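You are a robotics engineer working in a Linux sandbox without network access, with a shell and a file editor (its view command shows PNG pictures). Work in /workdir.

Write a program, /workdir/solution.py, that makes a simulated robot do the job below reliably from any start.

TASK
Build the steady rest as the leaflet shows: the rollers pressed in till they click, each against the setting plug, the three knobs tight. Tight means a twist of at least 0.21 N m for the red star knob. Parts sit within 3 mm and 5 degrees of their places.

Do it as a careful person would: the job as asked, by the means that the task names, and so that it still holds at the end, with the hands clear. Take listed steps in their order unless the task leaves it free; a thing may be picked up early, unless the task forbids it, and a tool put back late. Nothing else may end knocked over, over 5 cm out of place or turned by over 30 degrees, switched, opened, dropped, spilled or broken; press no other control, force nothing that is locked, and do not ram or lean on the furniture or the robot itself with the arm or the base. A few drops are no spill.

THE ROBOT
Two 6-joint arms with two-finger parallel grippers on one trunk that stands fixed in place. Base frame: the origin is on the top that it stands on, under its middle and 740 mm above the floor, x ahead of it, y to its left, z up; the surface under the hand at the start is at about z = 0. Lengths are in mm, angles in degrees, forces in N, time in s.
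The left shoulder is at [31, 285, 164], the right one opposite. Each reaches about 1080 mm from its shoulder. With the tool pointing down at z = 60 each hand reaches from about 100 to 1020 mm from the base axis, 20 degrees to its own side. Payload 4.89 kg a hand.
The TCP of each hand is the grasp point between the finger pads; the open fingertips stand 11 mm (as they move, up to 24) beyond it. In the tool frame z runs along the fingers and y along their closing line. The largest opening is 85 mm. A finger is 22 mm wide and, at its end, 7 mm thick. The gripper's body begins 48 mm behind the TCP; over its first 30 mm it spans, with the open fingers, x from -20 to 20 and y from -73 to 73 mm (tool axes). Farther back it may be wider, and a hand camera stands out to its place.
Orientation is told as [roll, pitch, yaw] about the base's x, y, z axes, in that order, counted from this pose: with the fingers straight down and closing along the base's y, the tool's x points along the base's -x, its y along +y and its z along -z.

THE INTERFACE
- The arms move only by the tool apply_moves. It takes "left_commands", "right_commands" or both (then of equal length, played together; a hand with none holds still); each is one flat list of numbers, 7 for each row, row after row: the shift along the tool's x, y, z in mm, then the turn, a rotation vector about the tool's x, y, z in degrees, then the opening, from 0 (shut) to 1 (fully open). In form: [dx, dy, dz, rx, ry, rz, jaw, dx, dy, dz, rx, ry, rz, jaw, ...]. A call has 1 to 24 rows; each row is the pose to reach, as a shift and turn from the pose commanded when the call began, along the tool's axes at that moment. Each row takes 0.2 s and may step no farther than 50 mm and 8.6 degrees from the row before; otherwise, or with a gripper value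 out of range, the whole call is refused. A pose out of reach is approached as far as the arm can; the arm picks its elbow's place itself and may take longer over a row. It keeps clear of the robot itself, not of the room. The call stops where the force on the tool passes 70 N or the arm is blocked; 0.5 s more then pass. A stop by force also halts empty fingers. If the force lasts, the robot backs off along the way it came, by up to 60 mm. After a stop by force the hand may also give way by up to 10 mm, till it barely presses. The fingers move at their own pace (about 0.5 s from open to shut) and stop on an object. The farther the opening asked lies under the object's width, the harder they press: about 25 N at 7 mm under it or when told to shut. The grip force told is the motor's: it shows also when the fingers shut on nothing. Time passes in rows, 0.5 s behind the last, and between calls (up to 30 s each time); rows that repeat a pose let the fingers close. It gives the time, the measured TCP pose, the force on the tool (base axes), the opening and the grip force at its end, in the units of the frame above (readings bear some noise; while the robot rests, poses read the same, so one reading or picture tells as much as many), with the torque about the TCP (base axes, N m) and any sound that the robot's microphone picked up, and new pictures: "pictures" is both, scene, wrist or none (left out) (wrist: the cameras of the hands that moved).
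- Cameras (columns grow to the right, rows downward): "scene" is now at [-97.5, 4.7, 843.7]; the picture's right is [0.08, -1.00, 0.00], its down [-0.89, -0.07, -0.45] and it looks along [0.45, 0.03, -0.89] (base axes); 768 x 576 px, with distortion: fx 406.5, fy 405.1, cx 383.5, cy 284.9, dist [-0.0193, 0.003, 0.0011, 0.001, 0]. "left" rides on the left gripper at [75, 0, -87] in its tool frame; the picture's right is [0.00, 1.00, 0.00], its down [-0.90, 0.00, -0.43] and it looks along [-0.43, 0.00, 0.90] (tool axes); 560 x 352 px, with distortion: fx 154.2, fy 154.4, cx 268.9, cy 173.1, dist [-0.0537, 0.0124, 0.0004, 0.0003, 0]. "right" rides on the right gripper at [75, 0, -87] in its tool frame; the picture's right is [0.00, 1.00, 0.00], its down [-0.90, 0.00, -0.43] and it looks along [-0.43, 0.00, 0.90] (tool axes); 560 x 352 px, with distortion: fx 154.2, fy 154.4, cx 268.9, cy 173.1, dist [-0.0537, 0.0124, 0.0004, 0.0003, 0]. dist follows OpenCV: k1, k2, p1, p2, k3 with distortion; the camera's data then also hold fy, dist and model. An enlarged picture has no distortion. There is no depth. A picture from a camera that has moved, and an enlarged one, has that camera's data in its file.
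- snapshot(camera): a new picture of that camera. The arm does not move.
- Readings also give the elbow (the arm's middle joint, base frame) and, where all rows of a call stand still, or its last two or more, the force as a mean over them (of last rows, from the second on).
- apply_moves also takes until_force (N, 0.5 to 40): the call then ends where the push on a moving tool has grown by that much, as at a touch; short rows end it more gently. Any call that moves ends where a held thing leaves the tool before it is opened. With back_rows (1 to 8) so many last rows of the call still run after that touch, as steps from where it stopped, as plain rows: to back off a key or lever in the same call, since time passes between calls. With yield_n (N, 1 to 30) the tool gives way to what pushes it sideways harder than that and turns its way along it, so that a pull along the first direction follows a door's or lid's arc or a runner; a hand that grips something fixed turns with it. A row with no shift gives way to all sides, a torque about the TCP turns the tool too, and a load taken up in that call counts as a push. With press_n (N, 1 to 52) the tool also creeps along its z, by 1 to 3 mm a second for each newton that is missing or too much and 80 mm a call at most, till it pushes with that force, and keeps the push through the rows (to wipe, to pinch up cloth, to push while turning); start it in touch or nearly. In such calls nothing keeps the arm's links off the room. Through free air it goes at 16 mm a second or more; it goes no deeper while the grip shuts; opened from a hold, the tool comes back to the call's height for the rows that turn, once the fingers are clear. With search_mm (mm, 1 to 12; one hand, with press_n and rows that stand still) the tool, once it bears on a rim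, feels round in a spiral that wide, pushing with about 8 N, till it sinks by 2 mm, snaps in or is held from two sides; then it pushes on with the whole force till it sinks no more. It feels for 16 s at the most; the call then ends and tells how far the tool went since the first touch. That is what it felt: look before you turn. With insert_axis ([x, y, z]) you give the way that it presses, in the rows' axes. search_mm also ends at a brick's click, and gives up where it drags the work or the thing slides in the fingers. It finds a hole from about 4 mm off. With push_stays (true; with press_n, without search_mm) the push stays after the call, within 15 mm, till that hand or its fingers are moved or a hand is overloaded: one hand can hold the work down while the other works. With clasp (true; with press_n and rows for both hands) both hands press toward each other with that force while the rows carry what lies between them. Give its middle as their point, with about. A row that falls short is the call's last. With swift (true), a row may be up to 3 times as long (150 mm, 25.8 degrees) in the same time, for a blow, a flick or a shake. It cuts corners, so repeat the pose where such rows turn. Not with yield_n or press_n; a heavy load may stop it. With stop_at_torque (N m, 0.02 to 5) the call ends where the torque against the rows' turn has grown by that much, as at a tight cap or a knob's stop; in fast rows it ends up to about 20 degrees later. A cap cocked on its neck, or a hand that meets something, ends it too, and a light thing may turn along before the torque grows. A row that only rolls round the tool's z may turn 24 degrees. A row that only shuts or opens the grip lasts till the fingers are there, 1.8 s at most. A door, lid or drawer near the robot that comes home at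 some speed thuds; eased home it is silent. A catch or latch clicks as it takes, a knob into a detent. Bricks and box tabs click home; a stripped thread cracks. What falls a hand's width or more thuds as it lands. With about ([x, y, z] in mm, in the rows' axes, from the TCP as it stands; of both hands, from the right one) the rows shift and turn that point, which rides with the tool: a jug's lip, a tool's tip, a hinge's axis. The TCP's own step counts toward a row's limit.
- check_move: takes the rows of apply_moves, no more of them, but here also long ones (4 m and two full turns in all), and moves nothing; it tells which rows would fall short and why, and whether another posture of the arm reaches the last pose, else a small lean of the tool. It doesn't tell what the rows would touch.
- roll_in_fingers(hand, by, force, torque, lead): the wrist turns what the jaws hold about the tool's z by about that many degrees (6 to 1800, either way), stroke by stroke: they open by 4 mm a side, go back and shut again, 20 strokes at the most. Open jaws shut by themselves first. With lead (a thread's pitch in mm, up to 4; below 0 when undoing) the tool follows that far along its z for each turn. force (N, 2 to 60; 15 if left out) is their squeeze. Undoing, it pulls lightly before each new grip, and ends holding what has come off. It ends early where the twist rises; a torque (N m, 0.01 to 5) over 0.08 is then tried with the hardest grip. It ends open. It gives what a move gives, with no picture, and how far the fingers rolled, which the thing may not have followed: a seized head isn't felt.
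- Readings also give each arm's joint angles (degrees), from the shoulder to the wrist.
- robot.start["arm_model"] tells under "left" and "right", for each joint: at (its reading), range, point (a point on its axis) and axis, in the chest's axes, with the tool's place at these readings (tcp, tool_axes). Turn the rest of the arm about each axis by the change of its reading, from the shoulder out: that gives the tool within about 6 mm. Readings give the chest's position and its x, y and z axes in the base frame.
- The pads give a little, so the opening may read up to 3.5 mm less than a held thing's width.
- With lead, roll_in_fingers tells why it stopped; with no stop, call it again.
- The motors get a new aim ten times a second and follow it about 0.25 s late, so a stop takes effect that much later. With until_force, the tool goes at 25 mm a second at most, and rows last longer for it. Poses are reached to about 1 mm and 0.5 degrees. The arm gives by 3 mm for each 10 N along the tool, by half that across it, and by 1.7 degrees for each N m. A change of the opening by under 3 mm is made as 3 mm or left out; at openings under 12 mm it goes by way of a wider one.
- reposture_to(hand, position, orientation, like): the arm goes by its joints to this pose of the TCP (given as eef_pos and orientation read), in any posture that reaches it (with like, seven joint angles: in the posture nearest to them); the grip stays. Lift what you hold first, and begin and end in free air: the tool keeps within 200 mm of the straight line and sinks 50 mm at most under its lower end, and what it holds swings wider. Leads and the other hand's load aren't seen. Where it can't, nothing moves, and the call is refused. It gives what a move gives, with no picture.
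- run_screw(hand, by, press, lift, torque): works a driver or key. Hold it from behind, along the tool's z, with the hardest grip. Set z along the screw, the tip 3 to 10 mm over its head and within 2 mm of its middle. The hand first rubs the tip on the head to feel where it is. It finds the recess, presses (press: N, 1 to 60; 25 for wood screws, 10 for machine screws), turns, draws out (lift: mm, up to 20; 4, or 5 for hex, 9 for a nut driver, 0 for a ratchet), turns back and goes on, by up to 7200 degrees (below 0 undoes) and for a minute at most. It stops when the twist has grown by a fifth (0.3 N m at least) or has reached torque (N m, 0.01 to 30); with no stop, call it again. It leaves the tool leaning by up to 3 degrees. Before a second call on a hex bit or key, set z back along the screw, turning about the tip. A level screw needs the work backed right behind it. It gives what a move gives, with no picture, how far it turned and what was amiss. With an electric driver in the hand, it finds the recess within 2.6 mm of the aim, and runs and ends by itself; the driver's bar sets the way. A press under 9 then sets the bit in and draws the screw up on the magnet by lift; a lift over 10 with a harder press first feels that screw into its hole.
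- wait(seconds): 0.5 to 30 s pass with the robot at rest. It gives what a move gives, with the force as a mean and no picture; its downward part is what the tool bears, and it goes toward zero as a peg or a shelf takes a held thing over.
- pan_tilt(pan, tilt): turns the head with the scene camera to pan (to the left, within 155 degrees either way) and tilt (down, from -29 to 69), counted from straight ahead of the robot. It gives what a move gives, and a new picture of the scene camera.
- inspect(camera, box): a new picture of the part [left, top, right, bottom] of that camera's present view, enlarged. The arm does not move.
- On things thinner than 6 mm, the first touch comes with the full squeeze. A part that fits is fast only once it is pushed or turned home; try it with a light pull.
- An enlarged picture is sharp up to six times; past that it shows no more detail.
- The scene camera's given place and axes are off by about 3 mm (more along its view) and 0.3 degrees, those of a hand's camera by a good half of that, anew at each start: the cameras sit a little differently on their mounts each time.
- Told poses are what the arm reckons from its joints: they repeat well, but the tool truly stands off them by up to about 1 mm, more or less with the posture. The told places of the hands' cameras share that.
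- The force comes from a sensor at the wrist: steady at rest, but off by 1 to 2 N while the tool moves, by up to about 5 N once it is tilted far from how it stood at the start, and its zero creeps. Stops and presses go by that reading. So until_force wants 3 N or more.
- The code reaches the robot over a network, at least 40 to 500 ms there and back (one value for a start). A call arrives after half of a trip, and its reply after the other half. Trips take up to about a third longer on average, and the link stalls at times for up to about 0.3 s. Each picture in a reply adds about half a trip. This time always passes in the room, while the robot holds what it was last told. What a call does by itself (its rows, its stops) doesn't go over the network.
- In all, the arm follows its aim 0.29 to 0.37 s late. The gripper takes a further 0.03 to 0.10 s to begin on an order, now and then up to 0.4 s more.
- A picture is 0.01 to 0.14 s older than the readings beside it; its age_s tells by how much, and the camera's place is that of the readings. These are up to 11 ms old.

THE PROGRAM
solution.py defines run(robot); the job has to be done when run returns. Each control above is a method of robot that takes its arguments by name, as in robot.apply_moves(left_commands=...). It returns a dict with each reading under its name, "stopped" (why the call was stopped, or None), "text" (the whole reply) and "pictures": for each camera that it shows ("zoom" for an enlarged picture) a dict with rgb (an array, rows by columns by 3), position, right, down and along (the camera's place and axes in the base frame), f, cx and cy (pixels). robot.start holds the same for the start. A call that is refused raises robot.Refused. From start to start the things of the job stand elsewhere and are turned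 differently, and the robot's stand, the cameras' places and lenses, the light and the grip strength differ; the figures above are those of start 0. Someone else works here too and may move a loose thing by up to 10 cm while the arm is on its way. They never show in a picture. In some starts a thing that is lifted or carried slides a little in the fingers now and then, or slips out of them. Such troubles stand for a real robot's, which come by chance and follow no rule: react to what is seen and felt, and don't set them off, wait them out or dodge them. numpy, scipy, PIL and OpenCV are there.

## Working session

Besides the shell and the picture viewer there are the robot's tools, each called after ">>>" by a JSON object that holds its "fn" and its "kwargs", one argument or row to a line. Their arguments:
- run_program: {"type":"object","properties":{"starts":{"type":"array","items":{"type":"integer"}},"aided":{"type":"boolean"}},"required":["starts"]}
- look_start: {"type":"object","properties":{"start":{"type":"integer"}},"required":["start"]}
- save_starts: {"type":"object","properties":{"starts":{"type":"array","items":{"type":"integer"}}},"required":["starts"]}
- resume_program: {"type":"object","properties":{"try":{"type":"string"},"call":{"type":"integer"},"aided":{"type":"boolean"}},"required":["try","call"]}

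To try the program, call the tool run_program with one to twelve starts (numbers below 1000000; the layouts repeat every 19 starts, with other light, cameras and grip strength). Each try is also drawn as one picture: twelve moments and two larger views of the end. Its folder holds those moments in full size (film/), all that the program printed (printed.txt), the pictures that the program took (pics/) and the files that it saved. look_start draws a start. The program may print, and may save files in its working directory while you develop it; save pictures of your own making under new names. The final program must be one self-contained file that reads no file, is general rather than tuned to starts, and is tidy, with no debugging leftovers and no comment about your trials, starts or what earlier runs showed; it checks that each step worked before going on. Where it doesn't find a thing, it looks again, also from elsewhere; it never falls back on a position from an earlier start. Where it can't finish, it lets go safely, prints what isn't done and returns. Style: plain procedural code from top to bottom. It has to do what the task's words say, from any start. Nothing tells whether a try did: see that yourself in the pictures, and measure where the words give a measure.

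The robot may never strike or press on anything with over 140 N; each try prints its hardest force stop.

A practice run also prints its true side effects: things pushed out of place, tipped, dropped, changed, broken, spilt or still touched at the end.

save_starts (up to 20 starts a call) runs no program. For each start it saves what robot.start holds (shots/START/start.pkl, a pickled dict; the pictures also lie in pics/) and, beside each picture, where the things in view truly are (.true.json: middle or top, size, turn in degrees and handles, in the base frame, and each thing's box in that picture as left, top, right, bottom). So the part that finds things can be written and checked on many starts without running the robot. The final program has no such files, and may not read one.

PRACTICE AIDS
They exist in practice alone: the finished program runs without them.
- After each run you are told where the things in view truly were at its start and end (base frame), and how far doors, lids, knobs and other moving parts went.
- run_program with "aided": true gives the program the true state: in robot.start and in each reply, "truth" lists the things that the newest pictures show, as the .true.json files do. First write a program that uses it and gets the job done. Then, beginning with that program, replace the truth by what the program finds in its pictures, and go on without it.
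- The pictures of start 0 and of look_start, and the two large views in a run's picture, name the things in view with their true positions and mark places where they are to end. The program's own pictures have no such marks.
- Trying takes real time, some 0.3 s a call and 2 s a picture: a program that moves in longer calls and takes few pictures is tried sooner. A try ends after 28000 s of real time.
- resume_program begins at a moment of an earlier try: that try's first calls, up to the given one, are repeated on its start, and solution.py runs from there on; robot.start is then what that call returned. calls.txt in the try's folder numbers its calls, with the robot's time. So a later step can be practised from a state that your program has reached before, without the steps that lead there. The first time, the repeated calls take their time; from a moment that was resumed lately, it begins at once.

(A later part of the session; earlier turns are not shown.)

```bash
cd /workdir/dev && cat c_motion.py f_route.py g_look.py
```

```text
# ---------------------------------------------------------------- moving the hands

def tool_axes(pose):
    return turn("z", pose[3]) @ DOWN @ turn("y", pose[4])


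def wrist_zero(hand, pose):
    """The yaw at which the hand's last joint is in the middle of its range."""
    reach = (pose[:3] - WRIST_LENGTH * tool_axes(pose)[:, 2])[:2] - hand["base"]
    offset = np.arcsin(min(1.0, hand["offset"] / np.hypot(*reach)))
    side = SIDE[hand["name"]]
    return wrap(bearing(reach) + 20 * side) - 20 * side + side * np.degrees(offset)


def wrist_turn(hand, pose):
    """How far a pose turns the hand's last joint from the middle of its range."""
    return wrap(pose[3] - wrist_zero(hand, pose))


def unwound(hand, pose):
    """The same pose, its yaw counted as the wrist has to turn."""
    return np.array([*pose[:3], wrist_zero(hand, pose) + wrist_turn(hand, pose), pose[4]])


def note(hand, reply):
    """Keeps the hand's readings from a reply."""
    name = hand["name"]
    hand["at"] = np.array(reply[name + "_eef_pos"], float)
    hand["axes"] = turn("xyz", reply[name + "_orientation"]) @ DOWN
    hand["force"] = np.array(reply[name + "_force"], float)
    hand["width"] = reply[name + "_gripper_width"]
    hand["heard"] += str(reply.get("heard", ""))
    hand["stopped"] = reply["stopped"]
    if reply.get("heard") or (reply["stopped"] and "as much as was asked" not in reply["stopped"]): log("  !", reply.get("heard"), reply["stopped"], hand["at"])  # DBG
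    CLOCK[0] = reply["clock"]  # DBG


def adopt_reading(hand):
    """Takes the measured pose as the commanded one."""
    axes = hand["axes"]
    pitch = np.degrees(np.arctan2(axes[2, 0], -axes[2, 2]))
    hand["pose"] = unwound(hand, np.array([*hand["at"], bearing(axes[:, 1]) - 90, pitch]))
    hand["aim_axes"] = axes


def new_hand(robot, name):
    model = robot.start["arm_model"][name]
    points = np.array(model["point"]) + robot.start["chest position"]
    picture = robot.start["pictures"][name]
    hand = {"robot": robot, "name": name, "base": points[0, :2], "heard": "", "opening": 85.0,
            "offset": abs((points[5] - points[0]) @ model["axis"][1]),
            "mount": np.zeros(6), "frame": None, "held": None, "lens": picture}
    note(hand, robot.start)
    adopt_reading(hand)
    hand["eye"] = hand["axes"].T @ (picture["position"] - hand["at"])
    hand["eye_axes"] = view_axes(picture) @ hand["axes"]
    return hand


def rows_for(hand, poses):
    """The poses as rows for the robot; the turns are counted on past half a circle."""
    rows, before = [], np.zeros(3)
    for pose in poses:
        shift = hand["aim_axes"].T @ (pose[:3] - hand["pose"][:3])
        rotation = Rotation.from_matrix(hand["aim_axes"].T @ tool_axes(pose)).as_rotvec(degrees=True)
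        if np.linalg.norm(rotation - before) > 180:
            rotation *= 1 - 360 / np.linalg.norm(rotation)
        rows += [*shift, *rotation, min(1.0, hand["opening"] / 85)]
        before = rotation
    return {hand["name"] + "_commands": [float(value) for value in rows]}


def steps_along(start, waypoints, step, turn_step):
    poses = []
    for goal in waypoints:
        change = np.array(goal, float) - start
        count = int(np.ceil(max(np.linalg.norm(change[:3]) / step, np.hypot(*change[3:]) / turn_step, 1)))
        poses += [start + change * (i + 1) / count for i in range(count)]
        start = poses[-1]
    return poses


def move(hand, *waypoints, step=45.0, turn_step=8.0, settle=0, **options):
    """Moves through the waypoints; False if the move was stopped or fell short."""
    poses = steps_along(hand["pose"], waypoints, step, turn_step)
    poses += poses[-1:] * settle
    while poses:
        count = 1
        while count < min(24, len(poses)) and np.abs(poses[count] - hand["pose"])[3:].sum() < 170:
            count += 1
        batch, poses = poses[:count], poses[count:]
        reply = hand["robot"].apply_moves(**rows_for(hand, batch), **options)
        note(hand, reply)
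        if reply["stopped"] or "out of reach" in reply["text"]:
            if not reply["stopped"]: log("  ! reach", reply["text"][-300:])  # DBG
            adopt_reading(hand)
            return False
        hand["pose"], hand["aim_axes"] = batch[-1].copy(), tool_axes(batch[-1])
        miss = hand["at"] - hand["pose"][:3]
        if np.linalg.norm(hand["force"]) < 5:
            hand["pose"][:3] += miss * (1.0 if np.linalg.norm(miss) > 2.5 else 0.25)
    return True


def raised(pose, by):
    return np.array(pose, float) + [0, 0, by, 0, 0]


def at_height(pose, z):
    return raised(pose, z - pose[2])


def slid(pose, shift):
    return np.array(pose, float) + [shift[0], shift[1], 0, 0, 0]


def set_opening(hand, opening):
    hand["opening"] = opening
    move(hand, hand["pose"], settle=2)


def lower(hand, z, force, step=5.0):
    """Goes straight down to that height, or till the hand bears on something; True if it got there."""
    return move(hand, at_height(hand["pose"], z), step=step, until_force=force)


def centre_over(hand, pose):
    """Takes up the last tenths of a millimetre between the hand and the pose, as seen from above."""
    for _ in range(3):
        if apart(pose, hand["at"]) > 0.2:
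            move(hand, slid(hand["pose"], pose[:3] - hand["at"]), settle=1)


def high_pose(hand, direction):
    """A pose high over the bench, at that direction from the hand's base."""
    pose = np.array([*(hand["base"] + 430 * heading(direction)[:2]), 400, 0, 0])
    return pose + [0, 0, 0, wrist_zero(hand, pose), 0]


def swing(hand, direction):
    """Swings the hand round its base, high over the bench, to point that way."""
    start = bearing(hand["pose"][:2] - hand["base"])
    angles = np.linspace(start, direction, int(abs(direction - start) / 25) + 2)
    return move(hand, at_height(hand["pose"], 400), *[high_pose(hand, angle) for angle in angles])


# ---------------------------------------------------------------- keeping clear of things

def blocks(thing):
    """Upright blocks that enclose a thing: rows of x, y, yaw, half length, half width, rounding, top."""
    kind, yaw = thing["kind"], bearing(thing["axes"][:, 0])
    if kind == "frame":
        rows = [(10, 0, 0, 120, 115, 0, 11), (0, 0, 0, 0, 0, 103, RING_TOP), (115, 0, 0, 22, 82, 0, 50),
                (BENCH_DEPTH + 500, 0, 0, 500, 2000, 0, 2000)]
        for angle in STATIONS:
            rows += [(*(turn("z", angle) @ [81, y, 0])[:2], angle, 20, 3, 0, 39) for y in (-15, 15)]
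            rows += [(*(STUD_RADIUS * heading(angle))[:2], 0, 0, 0, 4, 54)]
    elif kind == "rack":
        rows = [(0, 0, 0, 19.5, 73, 0, 15), (0, 0, 0, 11, 94, 0, 8)]
    elif kind == "leaflet":
        rows = [(100 + z / 5, 0, 0, 100 - z / 5, 212, 0, z + 30) for z in range(0, 250, 30)]
    else:
        half = np.abs(turn("z", -yaw) @ thing["axes"]) @ SIZE[kind] / 2
        rounding = min(half[:2]) if kind != "arm" and abs(thing["axes"][2, 2]) > 0.9 else 0
        rows = [(0, 0, 0, half[0] - rounding, half[1] - rounding, rounding, thing["at"][2] + half[2])]
    return [(*(thing["at"] + turn("z", yaw) @ [x, y, 0])[:2], yaw + angle, *size) for x, y, angle, *size in rows]


def obstacles(world, but=None):
    things = [*world["fixed"].values(), *world["loose"], *world["built"].values()]
    bases = [(*hand["base"], 0, 0, 0, 76, 190) for hand in world["hands"].values()]
    return np.array(bases + [row for thing in things if thing is not but for row in blocks(thing)])


def gap(rows, balls):
    """The least distance between the blocks and the balls (rows of x, y, z, radius)."""
    dx, dy = balls[:, :1] - rows[:, 0], balls[:, 1:2] - rows[:, 1]
    cos, sin = np.cos(np.radians(rows[:, 2])), np.sin(np.radians(rows[:, 2]))
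    along, across = np.abs(dx * cos + dy * sin) - rows[:, 3], np.abs(dy * cos - dx * sin) - rows[:, 4]
    beside = np.hypot(np.maximum(along, 0), np.maximum(across, 0)) + np.minimum(np.maximum(along, across), 0)
    beside, above = beside - rows[:, 5], balls[:, 2:3] - rows[:, 6]
    distance = np.hypot(np.maximum(beside, 0), np.maximum(above, 0)) + np.minimum(np.maximum(beside, above), 0)
    return (distance - balls[:, 3:]).min()


def hand_balls(hand, pose, opening):
    """Balls that fill the fingers, the gripper, its camera, the wrist and what the hand holds."""
    balls = [(x, side * (opening / 2 + radius), FINGER_LENGTH - back, radius)
             for back, radius in ((3.5, 3.5), (12, 4.5), (22, 6), (35, 9), (52, 15))
             for x in (radius - 11, 0, 11 - radius) for side in (-1, 1)]
    balls += [(0, y, -68, 24) for y in (-48, 0, 48)] + [(0, 0, z, 46) for z in (-115, -160, -200)]
    balls += [(72, y, -100, 28) for y in (-20, 20)]
    if hand["held"]:
        size = np.array(SIZE[hand["held"]["kind"]])
        balls += [(*point_of(hand["held"], share * (size - size.min()) / 2), 0.7 * size[1])
                  for share in np.linspace(-1, 1, 5)]
    balls, axes = np.array(balls), tool_axes(pose)
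    balls[:, :3] = pose[:3] + balls[:, :3] @ axes.T
    side = SIDE[hand["name"]]
    sideways = heading(wrist_zero(hand, pose) - 90 * side)
    link = side * np.cross(axes[:, 2], sideways)
    wrist = pose[:3] - WRIST_LENGTH * axes[:, 2]
    knuckle = wrist + 100 * link / np.linalg.norm(link)
    return np.vstack([balls, [[*point, 62] for point in (wrist, knuckle, knuckle - hand["offset"] * sideways)]])


def clearance(rows, hand, pose, opening):
    """How far the hand stays from the blocks; its wrist has to stay well above the bench, too."""
    balls = hand_balls(hand, pose, opening)
    return min(gap(rows, balls), balls[-3:, 2].min() - 110)


def arc(hand, start, goal, pull):
    """Poses from start to goal round the hand's base, drawn in toward it by pull at their middle."""
    ends = np.array([[apart(pose, hand["base"]), bearing(pose[:2] - hand["base"]), *pose[2:]]
                     for pose in (start, goal)])
    poses = []
    for share in np.linspace(0, 1, min(12, int(apart(start, goal) / 90 + abs(goal[3] - start[3]) / 80) + 2)):
        radius, angle, *rest = ends[0] + share * (ends[1] - ends[0])
        radius -= pull * np.sin(np.pi * share)
        poses.append(np.array([*(hand["base"] + radius * heading(angle)[:2]), *rest]))
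    return poses


def route(world, hand, goal):
    """Waypoints up, over and down to the goal that the arm can reach and that touch nothing, or None."""
    rows, start, goal = obstacles(world), hand["pose"], unwound(hand, goal)
    opening, checks = max(hand["width"], hand["opening"]), 0
    margin = min(6, clearance(rows[:2], hand, start, opening), clearance(rows[:2], hand, goal, opening))
    for height in (50, 65, 80, 100, 120, 150, 220, 320):
        for pull in (0, 70, -70, 140):
            path = arc(hand, at_height(start, max(start[2], height)), at_height(goal, max(goal[2], height)), pull)
            if any(clearance(rows, hand, pose, opening) < margin - 0.1 for pose in steps_along(path[0], path, 15, 12)):
                continue
            verdict = hand["robot"].check_move(**rows_for(hand, path + [goal]))["text"]
            if "fall short" not in verdict:
                return path + [goal]
            log("  no route", start, goal, len(path), verdict[:160])  # DBG
            checks += 1
            if checks == 5 or "no clear posture" in verdict:
                return None
    return None


def travel(world, hand, goal):
    """Goes to the goal; False if there is no way to it."""
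    path = route(world, hand, goal)
    if path is None:
        return False
    path = [pose for before, pose in zip([hand["pose"]] + path, path) if np.abs(pose - before).max() > 0.05]
    arrived = not path or move(hand, *path, step=32.0 if hand["held"] else 45.0, settle=1)
    require_grip(hand)
    require(arrived, "the hand was stopped on its way")
    return True


# ---------------------------------------------------------------- looking round

def park(world):
    """Swings the working hand back, out of the scene camera's view."""
    hand = world["hand"]
    if hand:
        travel(world, hand, high_pose(hand, 0))
        require(swing(hand, 140 * SIDE[hand["name"]]), "the hand can't get back")
        world["hand"] = None


def survey(world):
    """Finds the frame, the rack, the leaflet and the loose parts with the scene camera,
    and the places where a part may have fallen."""
    park(world)
    robot, middle, reach = world["robot"], np.array([320.0, 0.0]), (400, 600)
    view = robot.pan_tilt(pan=0, tilt=62)["pictures"]["scene"]
    pictures = [view] + [enlarge(robot, "scene", view, square((325, y), 320, 0) * [1.1, 1, 1]) for y in (230, -270)]
    frame = match(pictures, [resting("frame", middle, yaw) for yaw in range(-60, 60, 3)], reach, 2.0)[0]
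    require(frame["score"] > 0.25, "the frame is not in view")
    frame = refine(pictures[1:], frame, [3, 3, 0, 0, 0, 3], spans=(3, 2, 2))
    behind = point_of(frame, [180, 0, 0])
    leaflet = match(pictures, [resting("leaflet", behind, yaw) for yaw in range(-25, 26)], (150, 300), 2.0)[0]
    rack = match(pictures, [resting("rack", middle, yaw) for yaw in range(0, 180, 4)], reach, 2.0)[0]
    rack = refine(pictures[1:], rack, [3, 3, 0, 0, 0, 3], spans=(3, 2, 2))
    world["fixed"] = {"frame": frame, **{thing["kind"]: thing for thing in (leaflet, rack) if thing["score"] > 0.5}}
    world["loose"] = [part for kind in PARTS for part in spot(pictures, kind, middle, reach)
                      if 110 < apart(part["at"], frame["at"]) < WORK_RADIUS]
    world["first look"] = world["first look"] or pictures
    known = world["loose"] + list(world["built"].values())
    changes = changed_spots(world["first look"], pictures, known, middle, reach)
    world["hints"] = [(place, 40) for place in changes[:4] if apart(place, frame["at"]) < WORK_RADIUS]
    world["hints"] += [(place, 110) for place in world["last place"] + [frame["at"]]]
    log("survey", [show(t) for t in [*world["fixed"].values()] + world["loose"]])  # DBG
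    log("changes", [np.round(place).tolist() for place in changes])  # DBG
    for hand in world["hands"].values():
        if hand["frame"]:
            anchor(world, hand["frame"])


def anchor(world, frame):
    """Shifts what the scene camera saw, so that its frame stands where a hand's camera found it."""
    shift = frame["at"] - world["fixed"]["frame"]["at"]
    for thing in [*world["fixed"].values(), *world["loose"]]:
        thing["at"] = thing["at"] + shift


def calibrate(world, hand):
    """Measures the frame, and how the hand's camera sits on its mount, in views from three sides."""
    frame, pictures = world["fixed"]["frame"], []
    zero = wrist_zero(hand, np.array([*frame["at"], 0, 0]))
    for yaw in zero + np.array([0, -110, 110]):
        if travel(world, hand, np.array([*(frame["at"] + 45 * heading(yaw))[:2], 165, yaw, 0])):
            pictures.append(hand_picture(hand, frame["at"], 112))
    require(len(pictures) > 1, "the frame is out of reach")
    seen = np.concatenate([match([picture], [frame], 30, 1.0)[0]["at"][:2] - frame["at"][:2] for picture in pictures])
    sums = np.vstack([np.c_[np.eye(2), -(view_axes(picture).T @ hand["eye_axes"])[:2, :2]] for picture in pictures])
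    rough = np.insert(np.linalg.lstsq(sums, seen, rcond=None)[0], [2] * 4 + [4] * 4, 0)
    frame, edges = shifted(frame, rough, np.eye(3)), outline(frame, pictures[0]["position"])

    def model(values):
        moved = shifted(frame, values, np.eye(3))
        return [(remount(picture, hand, rough[6:] + values[6:12]), placed(edges, moved["axes"], moved["at"]))
                for picture in steadied(pictures, values[12:])]

    spread = [3, 3, 0, 0, 0, 3] + [2, 2, 3, 0.2, 0.2, 0.2] + [0.4] * 2 * len(pictures)
    values, support = fit_edges(pictures, model, spread, (8, 6, 4, 3, 2, 2))
    log("calib", hand["name"], support, rough[6:8], rough[6:] + values[6:12], values[12:])  # DBG
    require(support > 0.55, "the frame can't be made out")
    hand["mount"], hand["frame"] = rough[6:] + values[6:12], shifted(frame, values, np.eye(3))
    anchor(world, hand["frame"])


def use_hand(world, name):
    """Makes that hand the working one."""
    hand = world["hands"][name]
    if world["hand"] is not hand:
        park(world)
        world["hand"] = hand
        hand["opening"] = 45.0
        require(swing(hand, 0), "the hand was stopped on its way")
    if hand["frame"] is None:
        calibrate(world, hand)
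    return hand


def any_hand(world):
    return use_hand(world, world["hand"]["name"] if world["hand"] else "right")


def look_at(world, hand, centre, radius, count):
    """Pictures of a place from different sides. Of two, the first is from as straight above as can be."""
    rows, pictures, options = obstacles(world), [], []
    for shift, way in [(0, 0)] + [(shift, way) for shift in (55, 110) for way in range(0, 360, 45)]:
        for yaw in range(0, 360, 30):
            pose = np.array([*(centre + shift * heading(way))[:2], centre[2] + max(95, 30 + radius), yaw, 0])
            eye = pose[:3] + tool_axes(pose) @ hand["eye"]
            x, y, z = (centre - eye) @ tool_axes(pose)
            if -0.7 < x / z < 0.25 and abs(y / z) < 0.6 and abs(wrist_turn(hand, pose)) < 165:
                options.append((unwound(hand, pose), eye, shift))

    def merit(option):
        pose, eye, shift = option
        others = [apart(eye, picture["position"]) for picture in pictures]
        spread = min(130, *others) if others else -abs(apart(eye, centre) - (0 if count == 2 else 75))
        return spread - shift / 3 - abs(pose[3] - hand["pose"][3]) / 8

    hand["opening"] = 85.0 if count > 2 else 45.0
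    options = [option for option in options if clearance(rows, hand, option[0], hand["opening"]) > 6]
    while options and len(pictures) < count:
        options.sort(key=merit)
        pose, eye, _ = options.pop()
        if travel(world, hand, pose):
            pictures.append(hand_picture(hand, centre, radius))
            options = [option for option in options if apart(option[1], eye) > 40]
    return pictures


def hands_for(world, at):
    """The hands' names, the likelier one for that place first."""
    current = world["hand"]["name"] if world["hand"] else "right"
    return sorted([current, OTHER[current]], key=lambda name: not 250 < apart(at, world["hands"][name]["base"]) < 850)


def views_of(world, centre, radius, count):
    """Pictures of a place from whichever hand can get to see it; none if neither can."""
    for name in hands_for(world, centre):
        pictures = look_at(world, use_hand(world, name), centre, radius, count)
        if len(pictures) > 1:
            return pictures
    return []


def upright_part(world, guess):
    """The part as it stands upright on the mat or in the rack near the guess, or None."""
    kind = guess["kind"]
    pictures = views_of(world, guess["at"], 62 if kind == "arm" else 42, 2)
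    if not pictures:
        return None
    rec("identify", pictures, kind=kind, near=guess["at"], truth=TRUTH(world))  # DBG
    part = match(pictures[:1], spun(resting(kind, guess["at"])), 20, 0.5)[0]
    fits = [refine(pictures, dict(part, at=part["at"] + floor * UP), [3, 3, 0, 0, 0, 5])
            for floor in ((0, RACK_FLOOR) if kind == "roller" else (0,))]
    part = max(fits, key=lambda fit: fit["support"])
    log("  ident", show(part), scale_marks(pictures, part) if kind == "arm" else "")  # DBG
    if kind == "arm" and scale_marks(pictures, part) < SCALE_SHOWS:
        return None
    return part if part["support"] > (0.45 if kind == "plug" else 0.66) else None


def stray_part(world, kind, centre, reach):
    """A part that isn't known yet, however and wherever it rests within reach of the centre, or None."""
    known = [*world["loose"], *world["built"].values()] + [thing for thing in world["fixed"].values() if thing["kind"] == "rack"]
    part = {"at": np.array([centre[0], centre[1], 25.0])}
    for reach, least in ((reach, 0.36), (15, 0.45)):
        pictures = views_of(world, part["at"], min(120, reach + max(SIZE[kind]) / 2 + 10), 3)
        if not pictures:
            return None
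        rec("stray", pictures, kind=kind, centre=part["at"], reach=reach, known=known, fixed=world["fixed"], truth=TRUTH(world))  # DBG
        part = locate(pictures, kind, part["at"], reach, world["fixed"], known)
        log("  stray", reach, show(part))  # DBG
        if part["score"] < least:
            return None
    if tilt(part) < 20 and lies_low(part):
        part["axes"] = turn("z", bearing(part["axes"][:, 0]))
    return part if sum(apart(part["at"], place) < 15 for place in world["missed"]) < 2 else None


def likely_part(world, kind):
    """Measures a part of that kind at one of the places that the scene camera gave, or gives None.
    If one is missing, that one is looked for first: it may have fallen where it is in the way."""
    frame = world["fixed"]["frame"]
    guesses = sorted((part for part in world["loose"] if part["kind"] == kind),
                     key=lambda part: part.get("rank", 0) + apart(part["at"], frame["at"])
                     - (1000 * part.get("score", 0) if kind == "plug" else 0))
    wanted = (1 if kind == "plug" else len(STATIONS)) - sum(key[0] == kind for key in world["built"])
    part = None
    while part is None and (guesses or world["hints"]):
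        if world["hints"] and len(guesses) < wanted:
            part = stray_part(world, kind, *world["hints"].pop(0))
        else:
            guess = guesses.pop(0)
            part = upright_part(world, guess) if tilt(guess) < 20 else None
            world["loose"] = [other for other in world["loose"] if other is not guess]
            if part is None:
                world["hints"][:0] = [(guess["at"], 40), (guess["at"], 110)]
    return part


def find_part(world, kind):
    """Measures a loose part of that kind. If none is where it was seen, the scene camera looks again;
    then the hands search the whole bench."""
    part = likely_part(world, kind)
    if part is None:
        survey(world)
        part = likely_part(world, kind)
    frame = world["fixed"]["frame"]
    world["unsearched"].sort(key=lambda place: apart(place, frame["at"]))
    while part is None:
        require(world["unsearched"], f"no loose {kind} is to be found")
        place = world["unsearched"].pop(0)
        if apart(place, frame["at"]) < WORK_RADIUS - 60:
            part = stray_part(world, kind, place, 110)
    world["loose"].append(part)
    return part
```

```bash
cd /workdir/dev && cat h_handle.py
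```

```text
# ---------------------------------------------------------------- taking parts and putting them down

def require_grip(hand):
    if hand["held"] and hand["width"] < 5:
        kind, hand["held"] = hand["held"]["kind"], None
        raise Setback(f"the {kind} slipped out of the fingers")


def in_hand(hand, pose=None):
    """The held part in the base frame, at the measured pose or at the given one."""
    at, axes = (hand["at"], hand["axes"]) if pose is None else (pose[:3], tool_axes(pose))
    return dict(hand["held"], at=at + axes @ hand["held"]["at"], axes=axes @ hand["held"]["axes"])


def hold(hand, part):
    """Keeps where a part lies in the hand."""
    hand["held"] = dict(part, at=hand["axes"].T @ (part["at"] - hand["at"]), axes=hand["axes"].T @ part["axes"])


def grasp_at(point, yaw, pitch, depth):
    """The pose with the pads over the point and the fingertips that far under it, short of the bench."""
    pose = np.array([0, 0, 0, yaw, pitch], float)
    axes = tool_axes(pose)
    pose[:2] = (point - axes @ [0, 0, FINGER_LENGTH - 8])[:2]
    pose[2] = max(point[2] - depth, 1.5) - axes[2, 2] * FINGER_LENGTH + 11 * abs(axes[2, 0])
    return pose


def grip_yaws(part):
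    """The yaws at which the fingers close across a part."""
    if part["kind"] == "arm":
        along = part["axes"][:, 0 if abs(part["axes"][2, 0]) < 0.8 else 2]
    elif 20 < tilt(part) < 160:
        along = part["axes"][:, 2]
    else:
        return range(0, 360, 15)
    return bearing(along) + np.array([0, 180])


def working_grasps(part):
    """Grasps from straight above, in which an upright part is put on the frame."""
    point = point_of(part, GRIP_POINT[part["kind"]])
    return [grasp_at(point, yaw, 0, GRIP_DEPTH[part["kind"]]) for yaw in grip_yaws(part)]


def turning_grasps(part):
    """Leaning grasps from which the hand turns a part up by as much as a quarter: the side that it comes from goes on top."""
    kind, yaws = part["kind"], grip_yaws(part)
    if len(yaws) == 2 and kind != "plug" and (kind != "arm" or abs(part["axes"][2, 0]) >= 0.8):
        yaws = yaws[:1]
    point, pitch = point_of(part, BULK[kind]), LEAN * min(tilt(part), 90) / 90
    return [grasp_at(point + heading(yaw) * max(0, 14.4 - extent(part, heading(yaw)) / 2), yaw, pitch, 13) for yaw in yaws]


def shifting_grasps(part):
    """Any grasps that serve to take a part from where it is to a free spot."""
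    point, yaws = point_of(part, BULK[part["kind"]]), list(grip_yaws(part))
    if part["kind"] != "arm" and abs(tilt(part) - 90) < 15:
        yaws += [yaw + 90 for yaw in yaws]
    options = []
    for yaw in yaws:
        length = extent(part, heading(yaw))
        for share in (0, -0.2, 0.2, -0.35, 0.35):
            rise = part["axes"][2, 0] * (part["axes"][:, 0] @ heading(yaw)) if length > 60 else 0
            options.append((point + share * length * (heading(yaw) + rise * UP), yaw))
    return [grasp_at(point, yaw, pitch, depth + abs(pitch) / 10) for point, yaw in options
            for pitch in (0, -30, 30, LEAN) for depth in ((7, 4, 1, -2) if pitch == 0 else (7,))]


def opening_for(part, pose):
    return extent(part, tool_axes(pose)[:, 1]) + 10


def best_grasp(world, hand, part, poses):
    """The best of the grasps that the hand can reach, or None: roomy, upright, well down over the
    part's middle, with little turning, and unlike those that have failed."""
    rows, ranked, middle = obstacles(world, but=part), [], point_of(part, BULK[part["kind"]])
    for pose in poses:
        room, wound = clearance(rows, hand, pose, opening_for(part, pose)), abs(wrist_turn(hand, pose))
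        if room > (1 if pose[4] else -1) and wound < (135 if pose[4] else 170):
            pad = pose[:3] + tool_axes(pose) @ [0, 0, FINGER_LENGTH - 8]
            turning = abs(unwound(hand, pose)[3] - hand["pose"][3]) + wound + 10 * abs(pose[4])
            failures = sum(apart(pose, other) < 15 and abs(wrap(pose[3] - other[3], 180)) < 25 for other in world["failed"])
            ranked.append((turning / 100 + np.linalg.norm(pad - middle) / 1.5 - min(room, 10) + 5 * failures, pose))
    ranked.sort(key=lambda option: option[0])
    return next((unwound(hand, pose) for _, pose in ranked[::1 + len(ranked) // 60] if route(world, hand, pose)), None)


def choose_grasp(world, part, grasps):
    """A hand that can get at the part with one of grasps(hand, part), and that grasp; or None, None."""
    for name in hands_for(world, part["at"]):
        hand = use_hand(world, name)
        grasp = best_grasp(world, hand, part, grasps(hand, part))
        if grasp is not None:
            return hand, grasp
    return None, None


def take(world, hand, part, grasp):
    """Goes down on the grasp, shuts the fingers and lifts the part."""
    hand["opening"] = opening_for(part, grasp)
    require(travel(world, hand, raised(grasp, 65)), f"there is no way to the {part['kind']}")
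    world["failed"].append(grasp)
    move(hand, grasp, step=5.0, until_force=5)
    require(hand["at"][2] < grasp[2] + 4, f"the fingers came down on something by the {part['kind']}")
    set_opening(hand, 0.0)
    log("  take", part["kind"], grasp, hand["at"] - grasp[:3], hand["width"], hand["force"])  # DBG
    if hand["width"] < 5:
        world["missed"].append(part["at"])
        raise Setback(f"the fingers missed the {part['kind']}")
    hold(hand, part)
    hand["held"]["at"][1] = 0.0
    world["loose"] = [other for other in world["loose"] if other is not part]
    lifted = move(hand, raised(hand["pose"], 15), step=5.0, until_force=15)
    require_grip(hand)
    if not lifted:
        let_go(hand)
        raise Setback(f"the {part['kind']} is caught")
    world["failed"].pop()


def let_go(hand, rise=30.0):
    """Opens the fingers a little and draws them straight up."""
    hand["held"] = None
    set_opening(hand, min(85.0, hand["width"] + 12))
    move(hand, raised(hand["pose"], rise), step=10.0)


def set_down(world, hand, pitch, next_grasps=None):
    """Puts the held part on a free spot of the mat, the hand at that pitch, so that one of next_grasps
    can follow; False if there is no such spot."""
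    rows, spots = obstacles(world), []
    for x in range(170, 480, 25):
        for y in range(-400, 401, 25):
            room = gap(rows, np.array([[x, y, 0, SIZE[hand["held"]["kind"]][0] / 2]]))
            if room > 25 and 340 < apart((x, y), hand["base"]) < 760:
                spots.append((apart((x, y), hand["at"]) / 6 - min(room, 60), x, y))
    for _, x, y in sorted(spots)[:60:2]:
        zero = wrist_zero(hand, np.array([x, y, 0, 0, 0]))
        for yaw in sorted(zero + np.arange(-120, 121, 30), key=lambda yaw: abs(yaw - hand["pose"][3])):
            pose = np.array([x, y, 0, yaw, pitch], float)
            pose[:3] += [x, y, extent(in_hand(hand, pose), UP) / 2] - in_hand(hand, pose)["at"]
            part = in_hand(hand, pose)
            if clearance(rows, hand, pose, 45) < 12:
                continue
            if next_grasps and best_grasp(world, hand, part, next_grasps(hand, part)) is None:
                continue
            if travel(world, hand, raised(pose, 15)):
                lower(hand, pose[2] + 5, 3, step=2.5)
                lower(hand, pose[2] - 10, 3, step=0.7)
                require_grip(hand)
                log("  set down", pose, hand["at"], hand["force"])  # DBG
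                world["loose"].append(dict(in_hand(hand), rank=-1000))
                let_go(hand, 40)
                return True
    return False


def prepare(world, kind, suits=lambda hand, part, grasp: True):
    """Finds an upright part of that kind, with a hand and a grasp that suits. A part that lies, stands
    on its head or can't be taken so is first turned, or put on a free spot."""
    def useful_grasps(hand, part):
        if tilt(part) < 20:
            return [pose for pose in working_grasps(part) if suits(hand, part, pose)]
        return turning_grasps(part)

    for _ in range(8):
        part = find_part(world, kind)
        hand, grasp = choose_grasp(world, part, useful_grasps) if lies_low(part) else (None, None)
        if hand and tilt(part) < 20:
            return hand, part, grasp
        if hand:
            pitch = grasp[4] * (1 - 90 / LEAN)
        else:
            hand, grasp = choose_grasp(world, part, lambda hand, part: shifting_grasps(part))
            if hand is None:
                log("  no grasp", show(part))  # DBG
                part["rank"] = 1000
                continue
            pitch = grasp[4]
        take(world, hand, part, grasp)
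        require(set_down(world, hand, pitch, useful_grasps), "there is no free spot on the mat")
    raise Setback(f"the {kind} can't be got at")


def fetch(world, kind, **options):
    """Takes an upright part of that kind, and gives the hand that holds it."""
    hand, part, grasp = prepare(world, kind, **options)
    take(world, hand, part, grasp)
    return hand


def fit_held(picture, part, axes):
    """Where the picture shows a held part. Unless it has clearly slid, it keeps its height and lean."""
    rec("held", [picture], part=part, axes=axes)  # DBG
    if part["kind"] == "knob":
        part = dict(part, axes=match([picture], spun(part), 8, 0.3)[0]["axes"])
    arm = part["axes"] @ GRIP_POINT[part["kind"]]
    guesses = [shifted(part, np.array([0, 0, 0, 0, lean, 0]), axes) for lean in (0, -8, 8, -16, 16)]
    guesses = [dict(guess, at=guess["at"] + arm - guess["axes"] @ GRIP_POINT[part["kind"]]) for guess in guesses]
    kept = refine([picture], part, [2, 1, 0, 0, 0, 3], axes)
    moved = [refine([picture], guess, [3, 1, 3, 0, 6, 3], axes) for guess in (kept, match([picture], guesses, 12, 0.3)[0])]
    best = max(moved, key=lambda fit: fit["support"])
    change = lambda f: (axes.T @ (f["at"] - part["at"]), np.degrees(Rotation.from_matrix(f["axes"] @ part["axes"].T).as_rotvec() @ axes[:, 1]), f["support"])  # DBG
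    log("  held", part["kind"], *change(kept), "|", *change(best))  # DBG
    return best if best["support"] > kept["support"] + 0.06 else kept


def measure_held(hand):
    """Measures how the part lies in the fingers now."""
    part = in_hand(hand)
    kind = part["kind"]
    picture = hand_picture(hand, point_of(part, [0, 0, SIZE[kind][2] / 2 - 5]), 45 if kind == "arm" else 28)
    part = fit_held(picture, part, hand["axes"])
    require(part["support"] > 0.4 and tilt(part) < 25, f"the {kind} has shifted in the fingers")
    hold(hand, part)
```

```bash
cd /workdir/dev && cat i_build.py x_drop.py
```

```text
# ---------------------------------------------------------------- building

def seat_of(world, hand, kind, angle):
    """Where a part is put on the frame, as this hand sees the frame."""
    if kind == "roller":
        arm = world["built"]["arm", angle]
        return dict(arm, kind="roller", at=point_of(arm, HOLE) + UP)
    radius, foot = {"plug": (0, SOCKET_FLOOR), "arm": (STUD_RADIUS - 14, RING_TOP),
                    "knob": (STUD_RADIUS, RING_TOP + SIZE["arm"][2])}[kind]
    yaw = bearing(hand["frame"]["axes"][:, 0]) + angle
    seat = resting(kind, hand["frame"]["at"] + radius * heading(yaw), yaw)
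    return dict(seat, at=seat["at"] + foot * UP)


def pose_to_seat(hand, seat, yaw):
    """The pose, of about that yaw, which puts the held part on the seat."""
    held = hand["held"]
    pose = np.array([0, 0, 0, yaw, np.degrees(np.arctan2(held["axes"][0, 2], -held["axes"][2, 2]))])
    require(abs(pose[4]) < 25, f"the {held['kind']} is askew in the fingers")
    if held["kind"] == "arm":
        pose[3] += bearing(seat["axes"][:, 0]) - bearing(tool_axes(pose) @ held["axes"][:, 0])
    pose[:3] = seat["at"] - tool_axes(pose) @ held["at"]
    return unwound(hand, pose)


def yaw_at(hand, at, angle):
    """A yaw for working at a roller: the fingers close across the arm, the camera outward if the wrist allows."""
    pose = np.array([*at, bearing(hand["frame"]["axes"][:, 0]) + angle + 180, 0])
    return unwound(hand, pose if abs(wrist_turn(hand, pose)) < 165 else pose - [0, 0, 0, 180, 0])[3]


def bring_over(world, hand, seat, yaw, height):
    """Carries the part to that height over its seat and measures how it lies in the fingers."""
    require(travel(world, hand, raised(pose_to_seat(hand, seat, yaw), height)), "the frame is out of reach")
    measure_held(hand)


def insert(hand, seat, yaw, depth, play, force):
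    """Lowers the held part by depth into its seat; True if it gets within play of it."""
    pose = pose_to_seat(hand, seat, yaw)
    move(hand, at_height(pose, hand["pose"][2]), raised(pose, depth + 2.5), step=5.0, settle=1, until_force=force)
    centre_over(hand, pose)
    off = hand["at"] - pose[:3]  # DBG
    lower(hand, pose[2] - 5, force, step=1.0)
    require_grip(hand)
    log("  insert", seat["kind"], off, hand["at"] - pose[:3], hand["force"])  # DBG
    return hand["at"][2] - pose[2] < play


def feel_in(hand, seat, yaw, play):
    """Feels round on the rim for the way in; True if the part gets within play of its seat."""
    robot = hand["robot"]
    note(hand, robot.apply_moves(**rows_for(hand, [hand["pose"]] * 3), press_n=6, search_mm=3))
    note(hand, robot.apply_moves(**rows_for(hand, [hand["pose"]] * 6), press_n=1))
    adopt_reading(hand)
    log("  feel", hand["at"] - pose_to_seat(hand, seat, yaw)[:3], hand["force"])  # DBG
    require_grip(hand)
    return hand["at"][2] - pose_to_seat(hand, seat, yaw)[2] < play


def fit_seated(pictures, seat, lifts):
    """The part on its seat, or up to the last of the lifts above it, as the pictures show it; or None."""
    fits = []
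    for lift in lifts:
        guess = dict(seat, at=seat["at"] + lift * UP)
        guess = match(pictures[:1], spun(guess) if seat["kind"] == "knob" else [guess], 14, 0.5)[0]
        level = refine(pictures, guess, [3, 3, 0, 0, 0, 3])
        fits.append((level, refine(pictures, level, [3, 3, 4, 3, 3, 3])))
    level, free = max(fits, key=lambda pair: pair[0]["support"])
    offset = (level["at"] - seat["at"]) @ seat["axes"]
    log("  seat", show(level), offset, "| dz", free["at"][2] - seat["at"][2], "tilt", tilt(free), "u", free["support"])  # DBG
    in_place = abs(offset[0]) < (14 if seat["kind"] == "roller" else 9 if seat["kind"] == "arm" else 2.5) and abs(offset[1]) < 2.5
    if in_place and free["support"] > 0.45 and abs(free["at"][2] - level["at"][2]) < 2.5 and tilt(free) < 4:
        return level
    return None


def on_seat(world, kind, angle, lifts=(0,)):
    """Looks at a seat from two sides, and gives the part that sits there, or None."""
    hand = any_hand(world)
    seat = seat_of(world, hand, kind, angle)
    pictures = look_at(world, hand, seat["at"], 55 if kind == "arm" else 35, 2)
    require(len(pictures) > 1, "there is no room to look")
    rec("seat", pictures, seat=seat, truth=TRUTH(world))  # DBG
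    return fit_seated(pictures, seat, lifts)


def put_plug(world):
    hand = fetch(world, "plug")
    seat = seat_of(world, hand, "plug", 0)
    yaw = wrist_zero(hand, np.array([*seat["at"], 0, 0]))
    bring_over(world, hand, seat, yaw, 30)
    require(insert(hand, seat, yaw, 14, 2.5, 8) or feel_in(hand, seat, yaw, 2.5), "the plug doesn't go into the socket")
    let_go(hand)


def set_plug(world, angle, again):
    plug = again and on_seat(world, "plug", angle)
    if not plug:
        put_plug(world)
        plug = on_seat(world, "plug", angle)
    require(plug, "the plug doesn't sit in the socket")
    world["built"]["plug", angle] = plug


def put_arm(world, angle):
    def suits(hand, part, grasp):
        seat = seat_of(world, hand, "arm", angle)
        yaw = grasp[3] + bearing(seat["axes"][:, 0]) - bearing(part["axes"][:, 0])
        return abs(wrist_turn(hand, np.array([*point_of(seat, GRIP_POINT["arm"]), yaw, 0]))) < 168

    hand = fetch(world, "arm", suits=suits)
    seat = seat_of(world, hand, "arm", angle)
    bring_over(world, hand, seat, 0, 35)
    require(insert(hand, seat, 0, 22, 3, 5) or feel_in(hand, seat, 0, 3), "the arm doesn't go over its stud")
    let_go(hand)


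def set_arm(world, angle, again):
    arm = again and on_seat(world, "arm", angle)
    if not arm:
        put_arm(world, angle)
        arm = on_seat(world, "arm", angle)
    require(arm, "the arm doesn't lie between its rails")
    world["built"]["arm", angle] = arm


def press_till_click(world, hand, angle):
    """Presses down harder and harder till the roller clicks, and eases off again."""
    touch = hand["pose"]
    for depth in np.arange(3, 10, 1.5):
        if "snap" in hand["heard"] or touch[2] - hand["at"][2] > 3.5:
            break
        move(hand, raised(touch, -depth), step=1.5, settle=1)
        log("  press", depth, hand["at"] - touch[:3], hand["force"], hand["heard"])  # DBG
    move(hand, at_height(touch, hand["at"][2]))
    if "snap" in hand["heard"]:
        world["clicked"].add(angle)


def put_roller(world, angle):
    hand = fetch(world, "roller")
    seat, arm = seat_of(world, hand, "roller", angle), world["built"]["arm", angle]
    yaw = yaw_at(hand, seat["at"], angle)
    bring_over(world, hand, seat, yaw, 36)
    picture = hand_picture(hand, point_of(arm, [-15, 0, 7]), 36)
    seen = refine([picture], match([picture], [arm], 14, 0.4)[0], [2, 2, 0, 0, 0, 2])
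    log("  arm", show(seen), point_of(seen, HOLE) - point_of(arm, HOLE))  # DBG
    require(seen["support"] > 0.4, "the arm's hole can't be made out")
    world["built"]["arm", angle] = seen
    seat = seat_of(world, hand, "roller", angle)
    hand["heard"] = ""
    require(insert(hand, seat, yaw, 11, 4.5, 6) or feel_in(hand, seat, yaw, 4.5), "the roller doesn't go into its hole")
    press_till_click(world, hand, angle)
    let_go(hand)


def push_roller_home(world, roller, angle):
    """Presses a roller that stands in its hole with the shut fingers."""
    hand = any_hand(world)
    hand["opening"], hand["heard"] = 0.0, ""
    pose = np.array([*roller["at"], yaw_at(hand, roller["at"], angle), 0])
    require(travel(world, hand, raised(pose, 48)), "the roller is out of reach")
    lower(hand, pose[2] + 30, 3, step=1.0)
    press_till_click(world, hand, angle)
    move(hand, raised(hand["pose"], 30), step=10.0)


def set_roller(world, angle, again):
    roller = again and on_seat(world, "roller", angle)
    if not roller:
        world["clicked"].discard(angle)
        put_roller(world, angle)
        roller = on_seat(world, "roller", angle)
    require(roller, "the roller doesn't stand in its hole")
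    if angle not in world["clicked"]:
        push_roller_home(world, roller, angle)
    require(angle in world["clicked"], "the roller didn't click")
    world["built"]["roller", angle] = roller


def measure_gaps(world, hand):
    """How far each roller stands off the plug, as seen from straight above."""
    built = world["built"]
    plug = built["plug", 0]
    yaws = wrist_zero(hand, np.array([*plug["at"], 0, 0])) + np.array([90, -90, 0, 140])
    poses = [np.array([*(plug["at"] + 75 * heading(yaw))[:2], 135, yaw, 0])
             for yaw in sorted(yaws, key=lambda yaw: abs(yaw - hand["pose"][3]))]
    hand["opening"] = 45.0
    require(any(travel(world, hand, pose) for pose in poses), "there is no room to look")
    picture = hand_picture(hand, plug["at"] + 15 * UP, 48)
    rec("gaps", [picture], built=built)  # DBG
    for key in [("plug", 0)] + [("roller", angle) for angle in STATIONS]:
        part = refine([picture], match([picture], [built[key]], 14, 0.4)[0], [2, 2, 0, 0, 0, 0])
        require(part["support"] > 0.4, f"the {key[0]} can't be made out")
        built[key] = part
    gaps = {angle: apart(built["roller", angle]["at"], built["plug", 0]["at"]) - ROLLER_RADIUS for angle in STATIONS}
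    log("  gaps", np.array(list(gaps.values())), "plug", built["plug", 0]["at"] - hand["frame"]["at"], [built[k]["support"] for k in built if k[0] in ("plug", "roller")])  # DBG
    return gaps


def slide_to_plug(world, hand, angle, distance):
    """Takes a roller and slides it, with its arm, till it bears on the plug."""
    roller = world["built"]["roller", angle]
    inward = -heading(bearing(hand["frame"]["axes"][:, 0]) + angle)
    grasp = np.array([*roller["at"][:2], working_grasps(roller)[0][2], yaw_at(hand, roller["at"], angle), 0])
    hand["opening"] = 32.0
    require(travel(world, hand, raised(grasp, 25)), "the roller is out of reach")
    require(move(hand, grasp, step=5.0, until_force=5), "the fingers came down on something by the roller")
    set_opening(hand, 0.0)
    before = hand["at"]  # DBG
    move(hand, slid(hand["pose"], (distance + 1.3) * inward), step=1.0, settle=1, until_force=12)
    log("  slide", distance, (hand["at"] - before) @ inward, hand["force"], hand["stopped"] is not None)  # DBG
    let_go(hand)


def close_gaps(world):
    """Sets the rollers whose knobs aren't tight yet against the plug."""
    hand = any_hand(world)
    for _ in range(5):
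        gaps = measure_gaps(world, hand)
        wide = [angle for angle in STATIONS if gaps[angle] > TOUCHING and ("knob", angle) not in world["built"]]
        if not wide:
            return
        for angle in wide:
            slide_to_plug(world, hand, angle, gaps[angle])
    raise Setback("a roller stands off the plug")


def put_knob(world, angle):
    """Starts a knob on its stud with one long turn, and tries it with a light pull."""
    hand = fetch(world, "knob")
    seat = seat_of(world, hand, "knob", angle)
    yaw = wrist_zero(hand, np.array([*seat["at"], 0, 0])) + 140
    bring_over(world, hand, seat, yaw, 30)
    require(insert(hand, seat, yaw, 8, 10, 3), "the knob doesn't get to its stud")
    start = hand["pose"]
    middle = tool_axes(start) @ hand["held"]["at"]
    move(hand, *[start + [*(middle - turn("z", -by) @ middle - (1 + by * PITCH / 360) * UP), -by, 0]
                 for by in range(0, 281, 20)])
    log("  stroke", hand["at"] - start[:3], hand["force"])  # DBG
    turned = hand["pose"]
    caught = not move(hand, raised(turned, 5), step=0.5, until_force=5)
    log("  pull", caught, hand["at"] - start[:3], hand["force"])  # DBG
    require_grip(hand)
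    require(caught, "the knob's thread didn't catch")
    move(hand, raised(turned, 1), settle=1)
    hand["held"] = None


def reach_round(world, knob):
    """Brings the open fingers down round a knob that sits on its stud."""
    hand = any_hand(world)
    grasp = working_grasps(knob)[0]
    grasp[3] = wrist_zero(hand, grasp)
    hand["opening"] = 42.0
    require(travel(world, hand, raised(grasp, 30)), "the knob is out of reach")
    require(move(hand, grasp, step=5.0, until_force=5), "the fingers came down on something by the knob")


def roll_knob(hand, by):
    """Turns the knob between the fingers by up to that angle, and draws back; True if it got tight."""
    lead, torque = (PITCH, TIGHT) if by > 0 else (-PITCH, 3 * TIGHT)
    while by:
        share = min(by, 1800)
        note(hand, hand["robot"].roll_in_fingers(hand=hand["name"], by=share, force=15, torque=torque, lead=lead))
        log("  roll", hand["stopped"], hand["at"], hand["force"])  # DBG
        by = 0 if hand["stopped"] else by - share
    tight = "torque" in str(hand["stopped"])
    adopt_reading(hand)
    let_go(hand)
    return tight


def set_knob(world, angle, again):
    """Sets the rollers against the plug and tightens a knob. One that is down already is first eased."""
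    knob = again and on_seat(world, "knob", angle, lifts=(0, 4, 8))
    if again and not knob:
        prepare(world, "knob")
    elif knob and knob["at"][2] < seat_of(world, world["hand"], "knob", angle)["at"][2] + 2:
        reach_round(world, knob)
        roll_knob(world["hand"], -180)
    close_gaps(world)
    if knob:
        reach_round(world, knob)
    else:
        put_knob(world, angle)
    tight = roll_knob(world["hand"], 5400)
    knob = on_seat(world, "knob", angle)
    require(knob and tight, "the knob isn't tight")
    require(measure_gaps(world, world["hand"])[angle] < 2 * TOUCHING, "the roller has come off the plug")
    world["built"]["knob", angle] = knob


def free_hand(world):
    """Puts down what the working hand holds, on the mat or else where it is, and opens the fingers."""
    hand = world["hand"]
    if hand is None:
        return
    world["last place"] = [hand["at"]]
    if hand["held"] and move(hand, raised(hand["pose"], 25), step=5.0, until_force=15):
        if set_down(world, hand, hand["pose"][4]):
            return
        lower(hand, 20, 4)
    let_go(hand)


def do_step(world, step, angle):
    """Tries a step till it has worked, after each setback with a free hand and a fresh look; False if it never does."""
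    world["unsearched"] = [(x, y) for x in range(100, 700, 180) for y in range(-540, 541, 180)]
    world["missed"] = []
    for attempt in range(ATTEMPTS):
        try:
            if attempt or not world["fixed"]:
                free_hand(world)
                survey(world)
            log("STEP", step.__name__, angle)  # DBG
            step(world, angle, attempt > 0)
            return True
        except (Setback, world["robot"].Refused) as setback:
            print(f"Setback: {setback}.")
            log(f"SETBACK {setback}")  # DBG
    return False


def withdraw(world):
    """Leaves the hands empty and well clear of the work."""
    for _ in range(3):
        try:
            free_hand(world)
            park(world)
            return
        except (Setback, world["robot"].Refused) as setback:
            print(f"Setback: {setback}.")


def run(robot):
    world = {"robot": robot, "hands": {name: new_hand(robot, name) for name in SIDE}, "hand": None,
             "fixed": {}, "loose": [], "built": {}, "clicked": set(), "failed": [], "first look": None, "last place": []}
    for name, hand in world["hands"].items():
        swing(hand, 140 * SIDE[name])
    steps = [("the plug", set_plug, 0)]
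    for kind, step in (("arm", set_arm), ("roller", set_roller), ("knob", set_knob)):
        steps += [(f"{kind} {number}", step, angle) for number, angle in enumerate(STATIONS, 1)]
    while steps and do_step(world, *steps[0][1:]):
        steps.pop(0)
    withdraw(world)
    print("Not done: " + ", ".join(name for name, _, _ in steps) + "." if steps else "The steady rest is built.")


def run(robot):
    global bring_over
    world = {"robot": robot, "hands": {name: new_hand(robot, name) for name in SIDE}, "hand": None,
             "fixed": {}, "loose": [], "built": {}, "clicked": set(), "failed": [], "first look": None, "last place": []}
    rng = np.random.default_rng(int(robot.start["left_eef_pos"][0] * 10) + SEED)
    for name, hand in world["hands"].items():
        swing(hand, 140 * SIDE[name])
    plain, todo = bring_over, [0]

    def bring_over(world, hand, seat, yaw, height):
        if not todo[0]:
            return plain(world, hand, seat, yaw, height)
        todo[0] = 0
        frame, mode = world["fixed"]["frame"], rng.random()
        if mode < 0.3:
            plain(world, hand, seat, yaw, height)
            pose = raised(pose_to_seat(hand, seat, yaw), rng.uniform(6, 30) if seat["kind"] != "knob" else rng.uniform(9, 25))
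            move(hand, pose, step=5.0, until_force=5)
        else:
            goal = raised(pose_to_seat(hand, seat, yaw), height)
            path = steps_along(hand["pose"], route(world, hand, goal), 32, 8)
            pose = path[int(rng.uniform(0.25, 1) * len(path))]
            move(hand, *path[:[i for i, p in enumerate(path) if p is pose][0] + 1])
        hand["held"] = None
        set_opening(hand, 45.0)
        log("DROP", mode < 0.3, pose)
        raise Setback("dropped")

    steps = [("the plug", set_plug, 0)]
    for kind, step in (("arm", set_arm), ("roller", set_roller), ("knob", set_knob)):
        steps += [(f"{kind} {number}", step, angle) for number, angle in enumerate(STATIONS, 1)]
    while steps:
        todo[0] = rng.random() < 0.75
        if not do_step(world, *steps[0][1:]):
            log("GAVE UP", steps[0][0])
            break
        log("DONE", steps.pop(0)[0])
    withdraw(world)


SEED = 2
```

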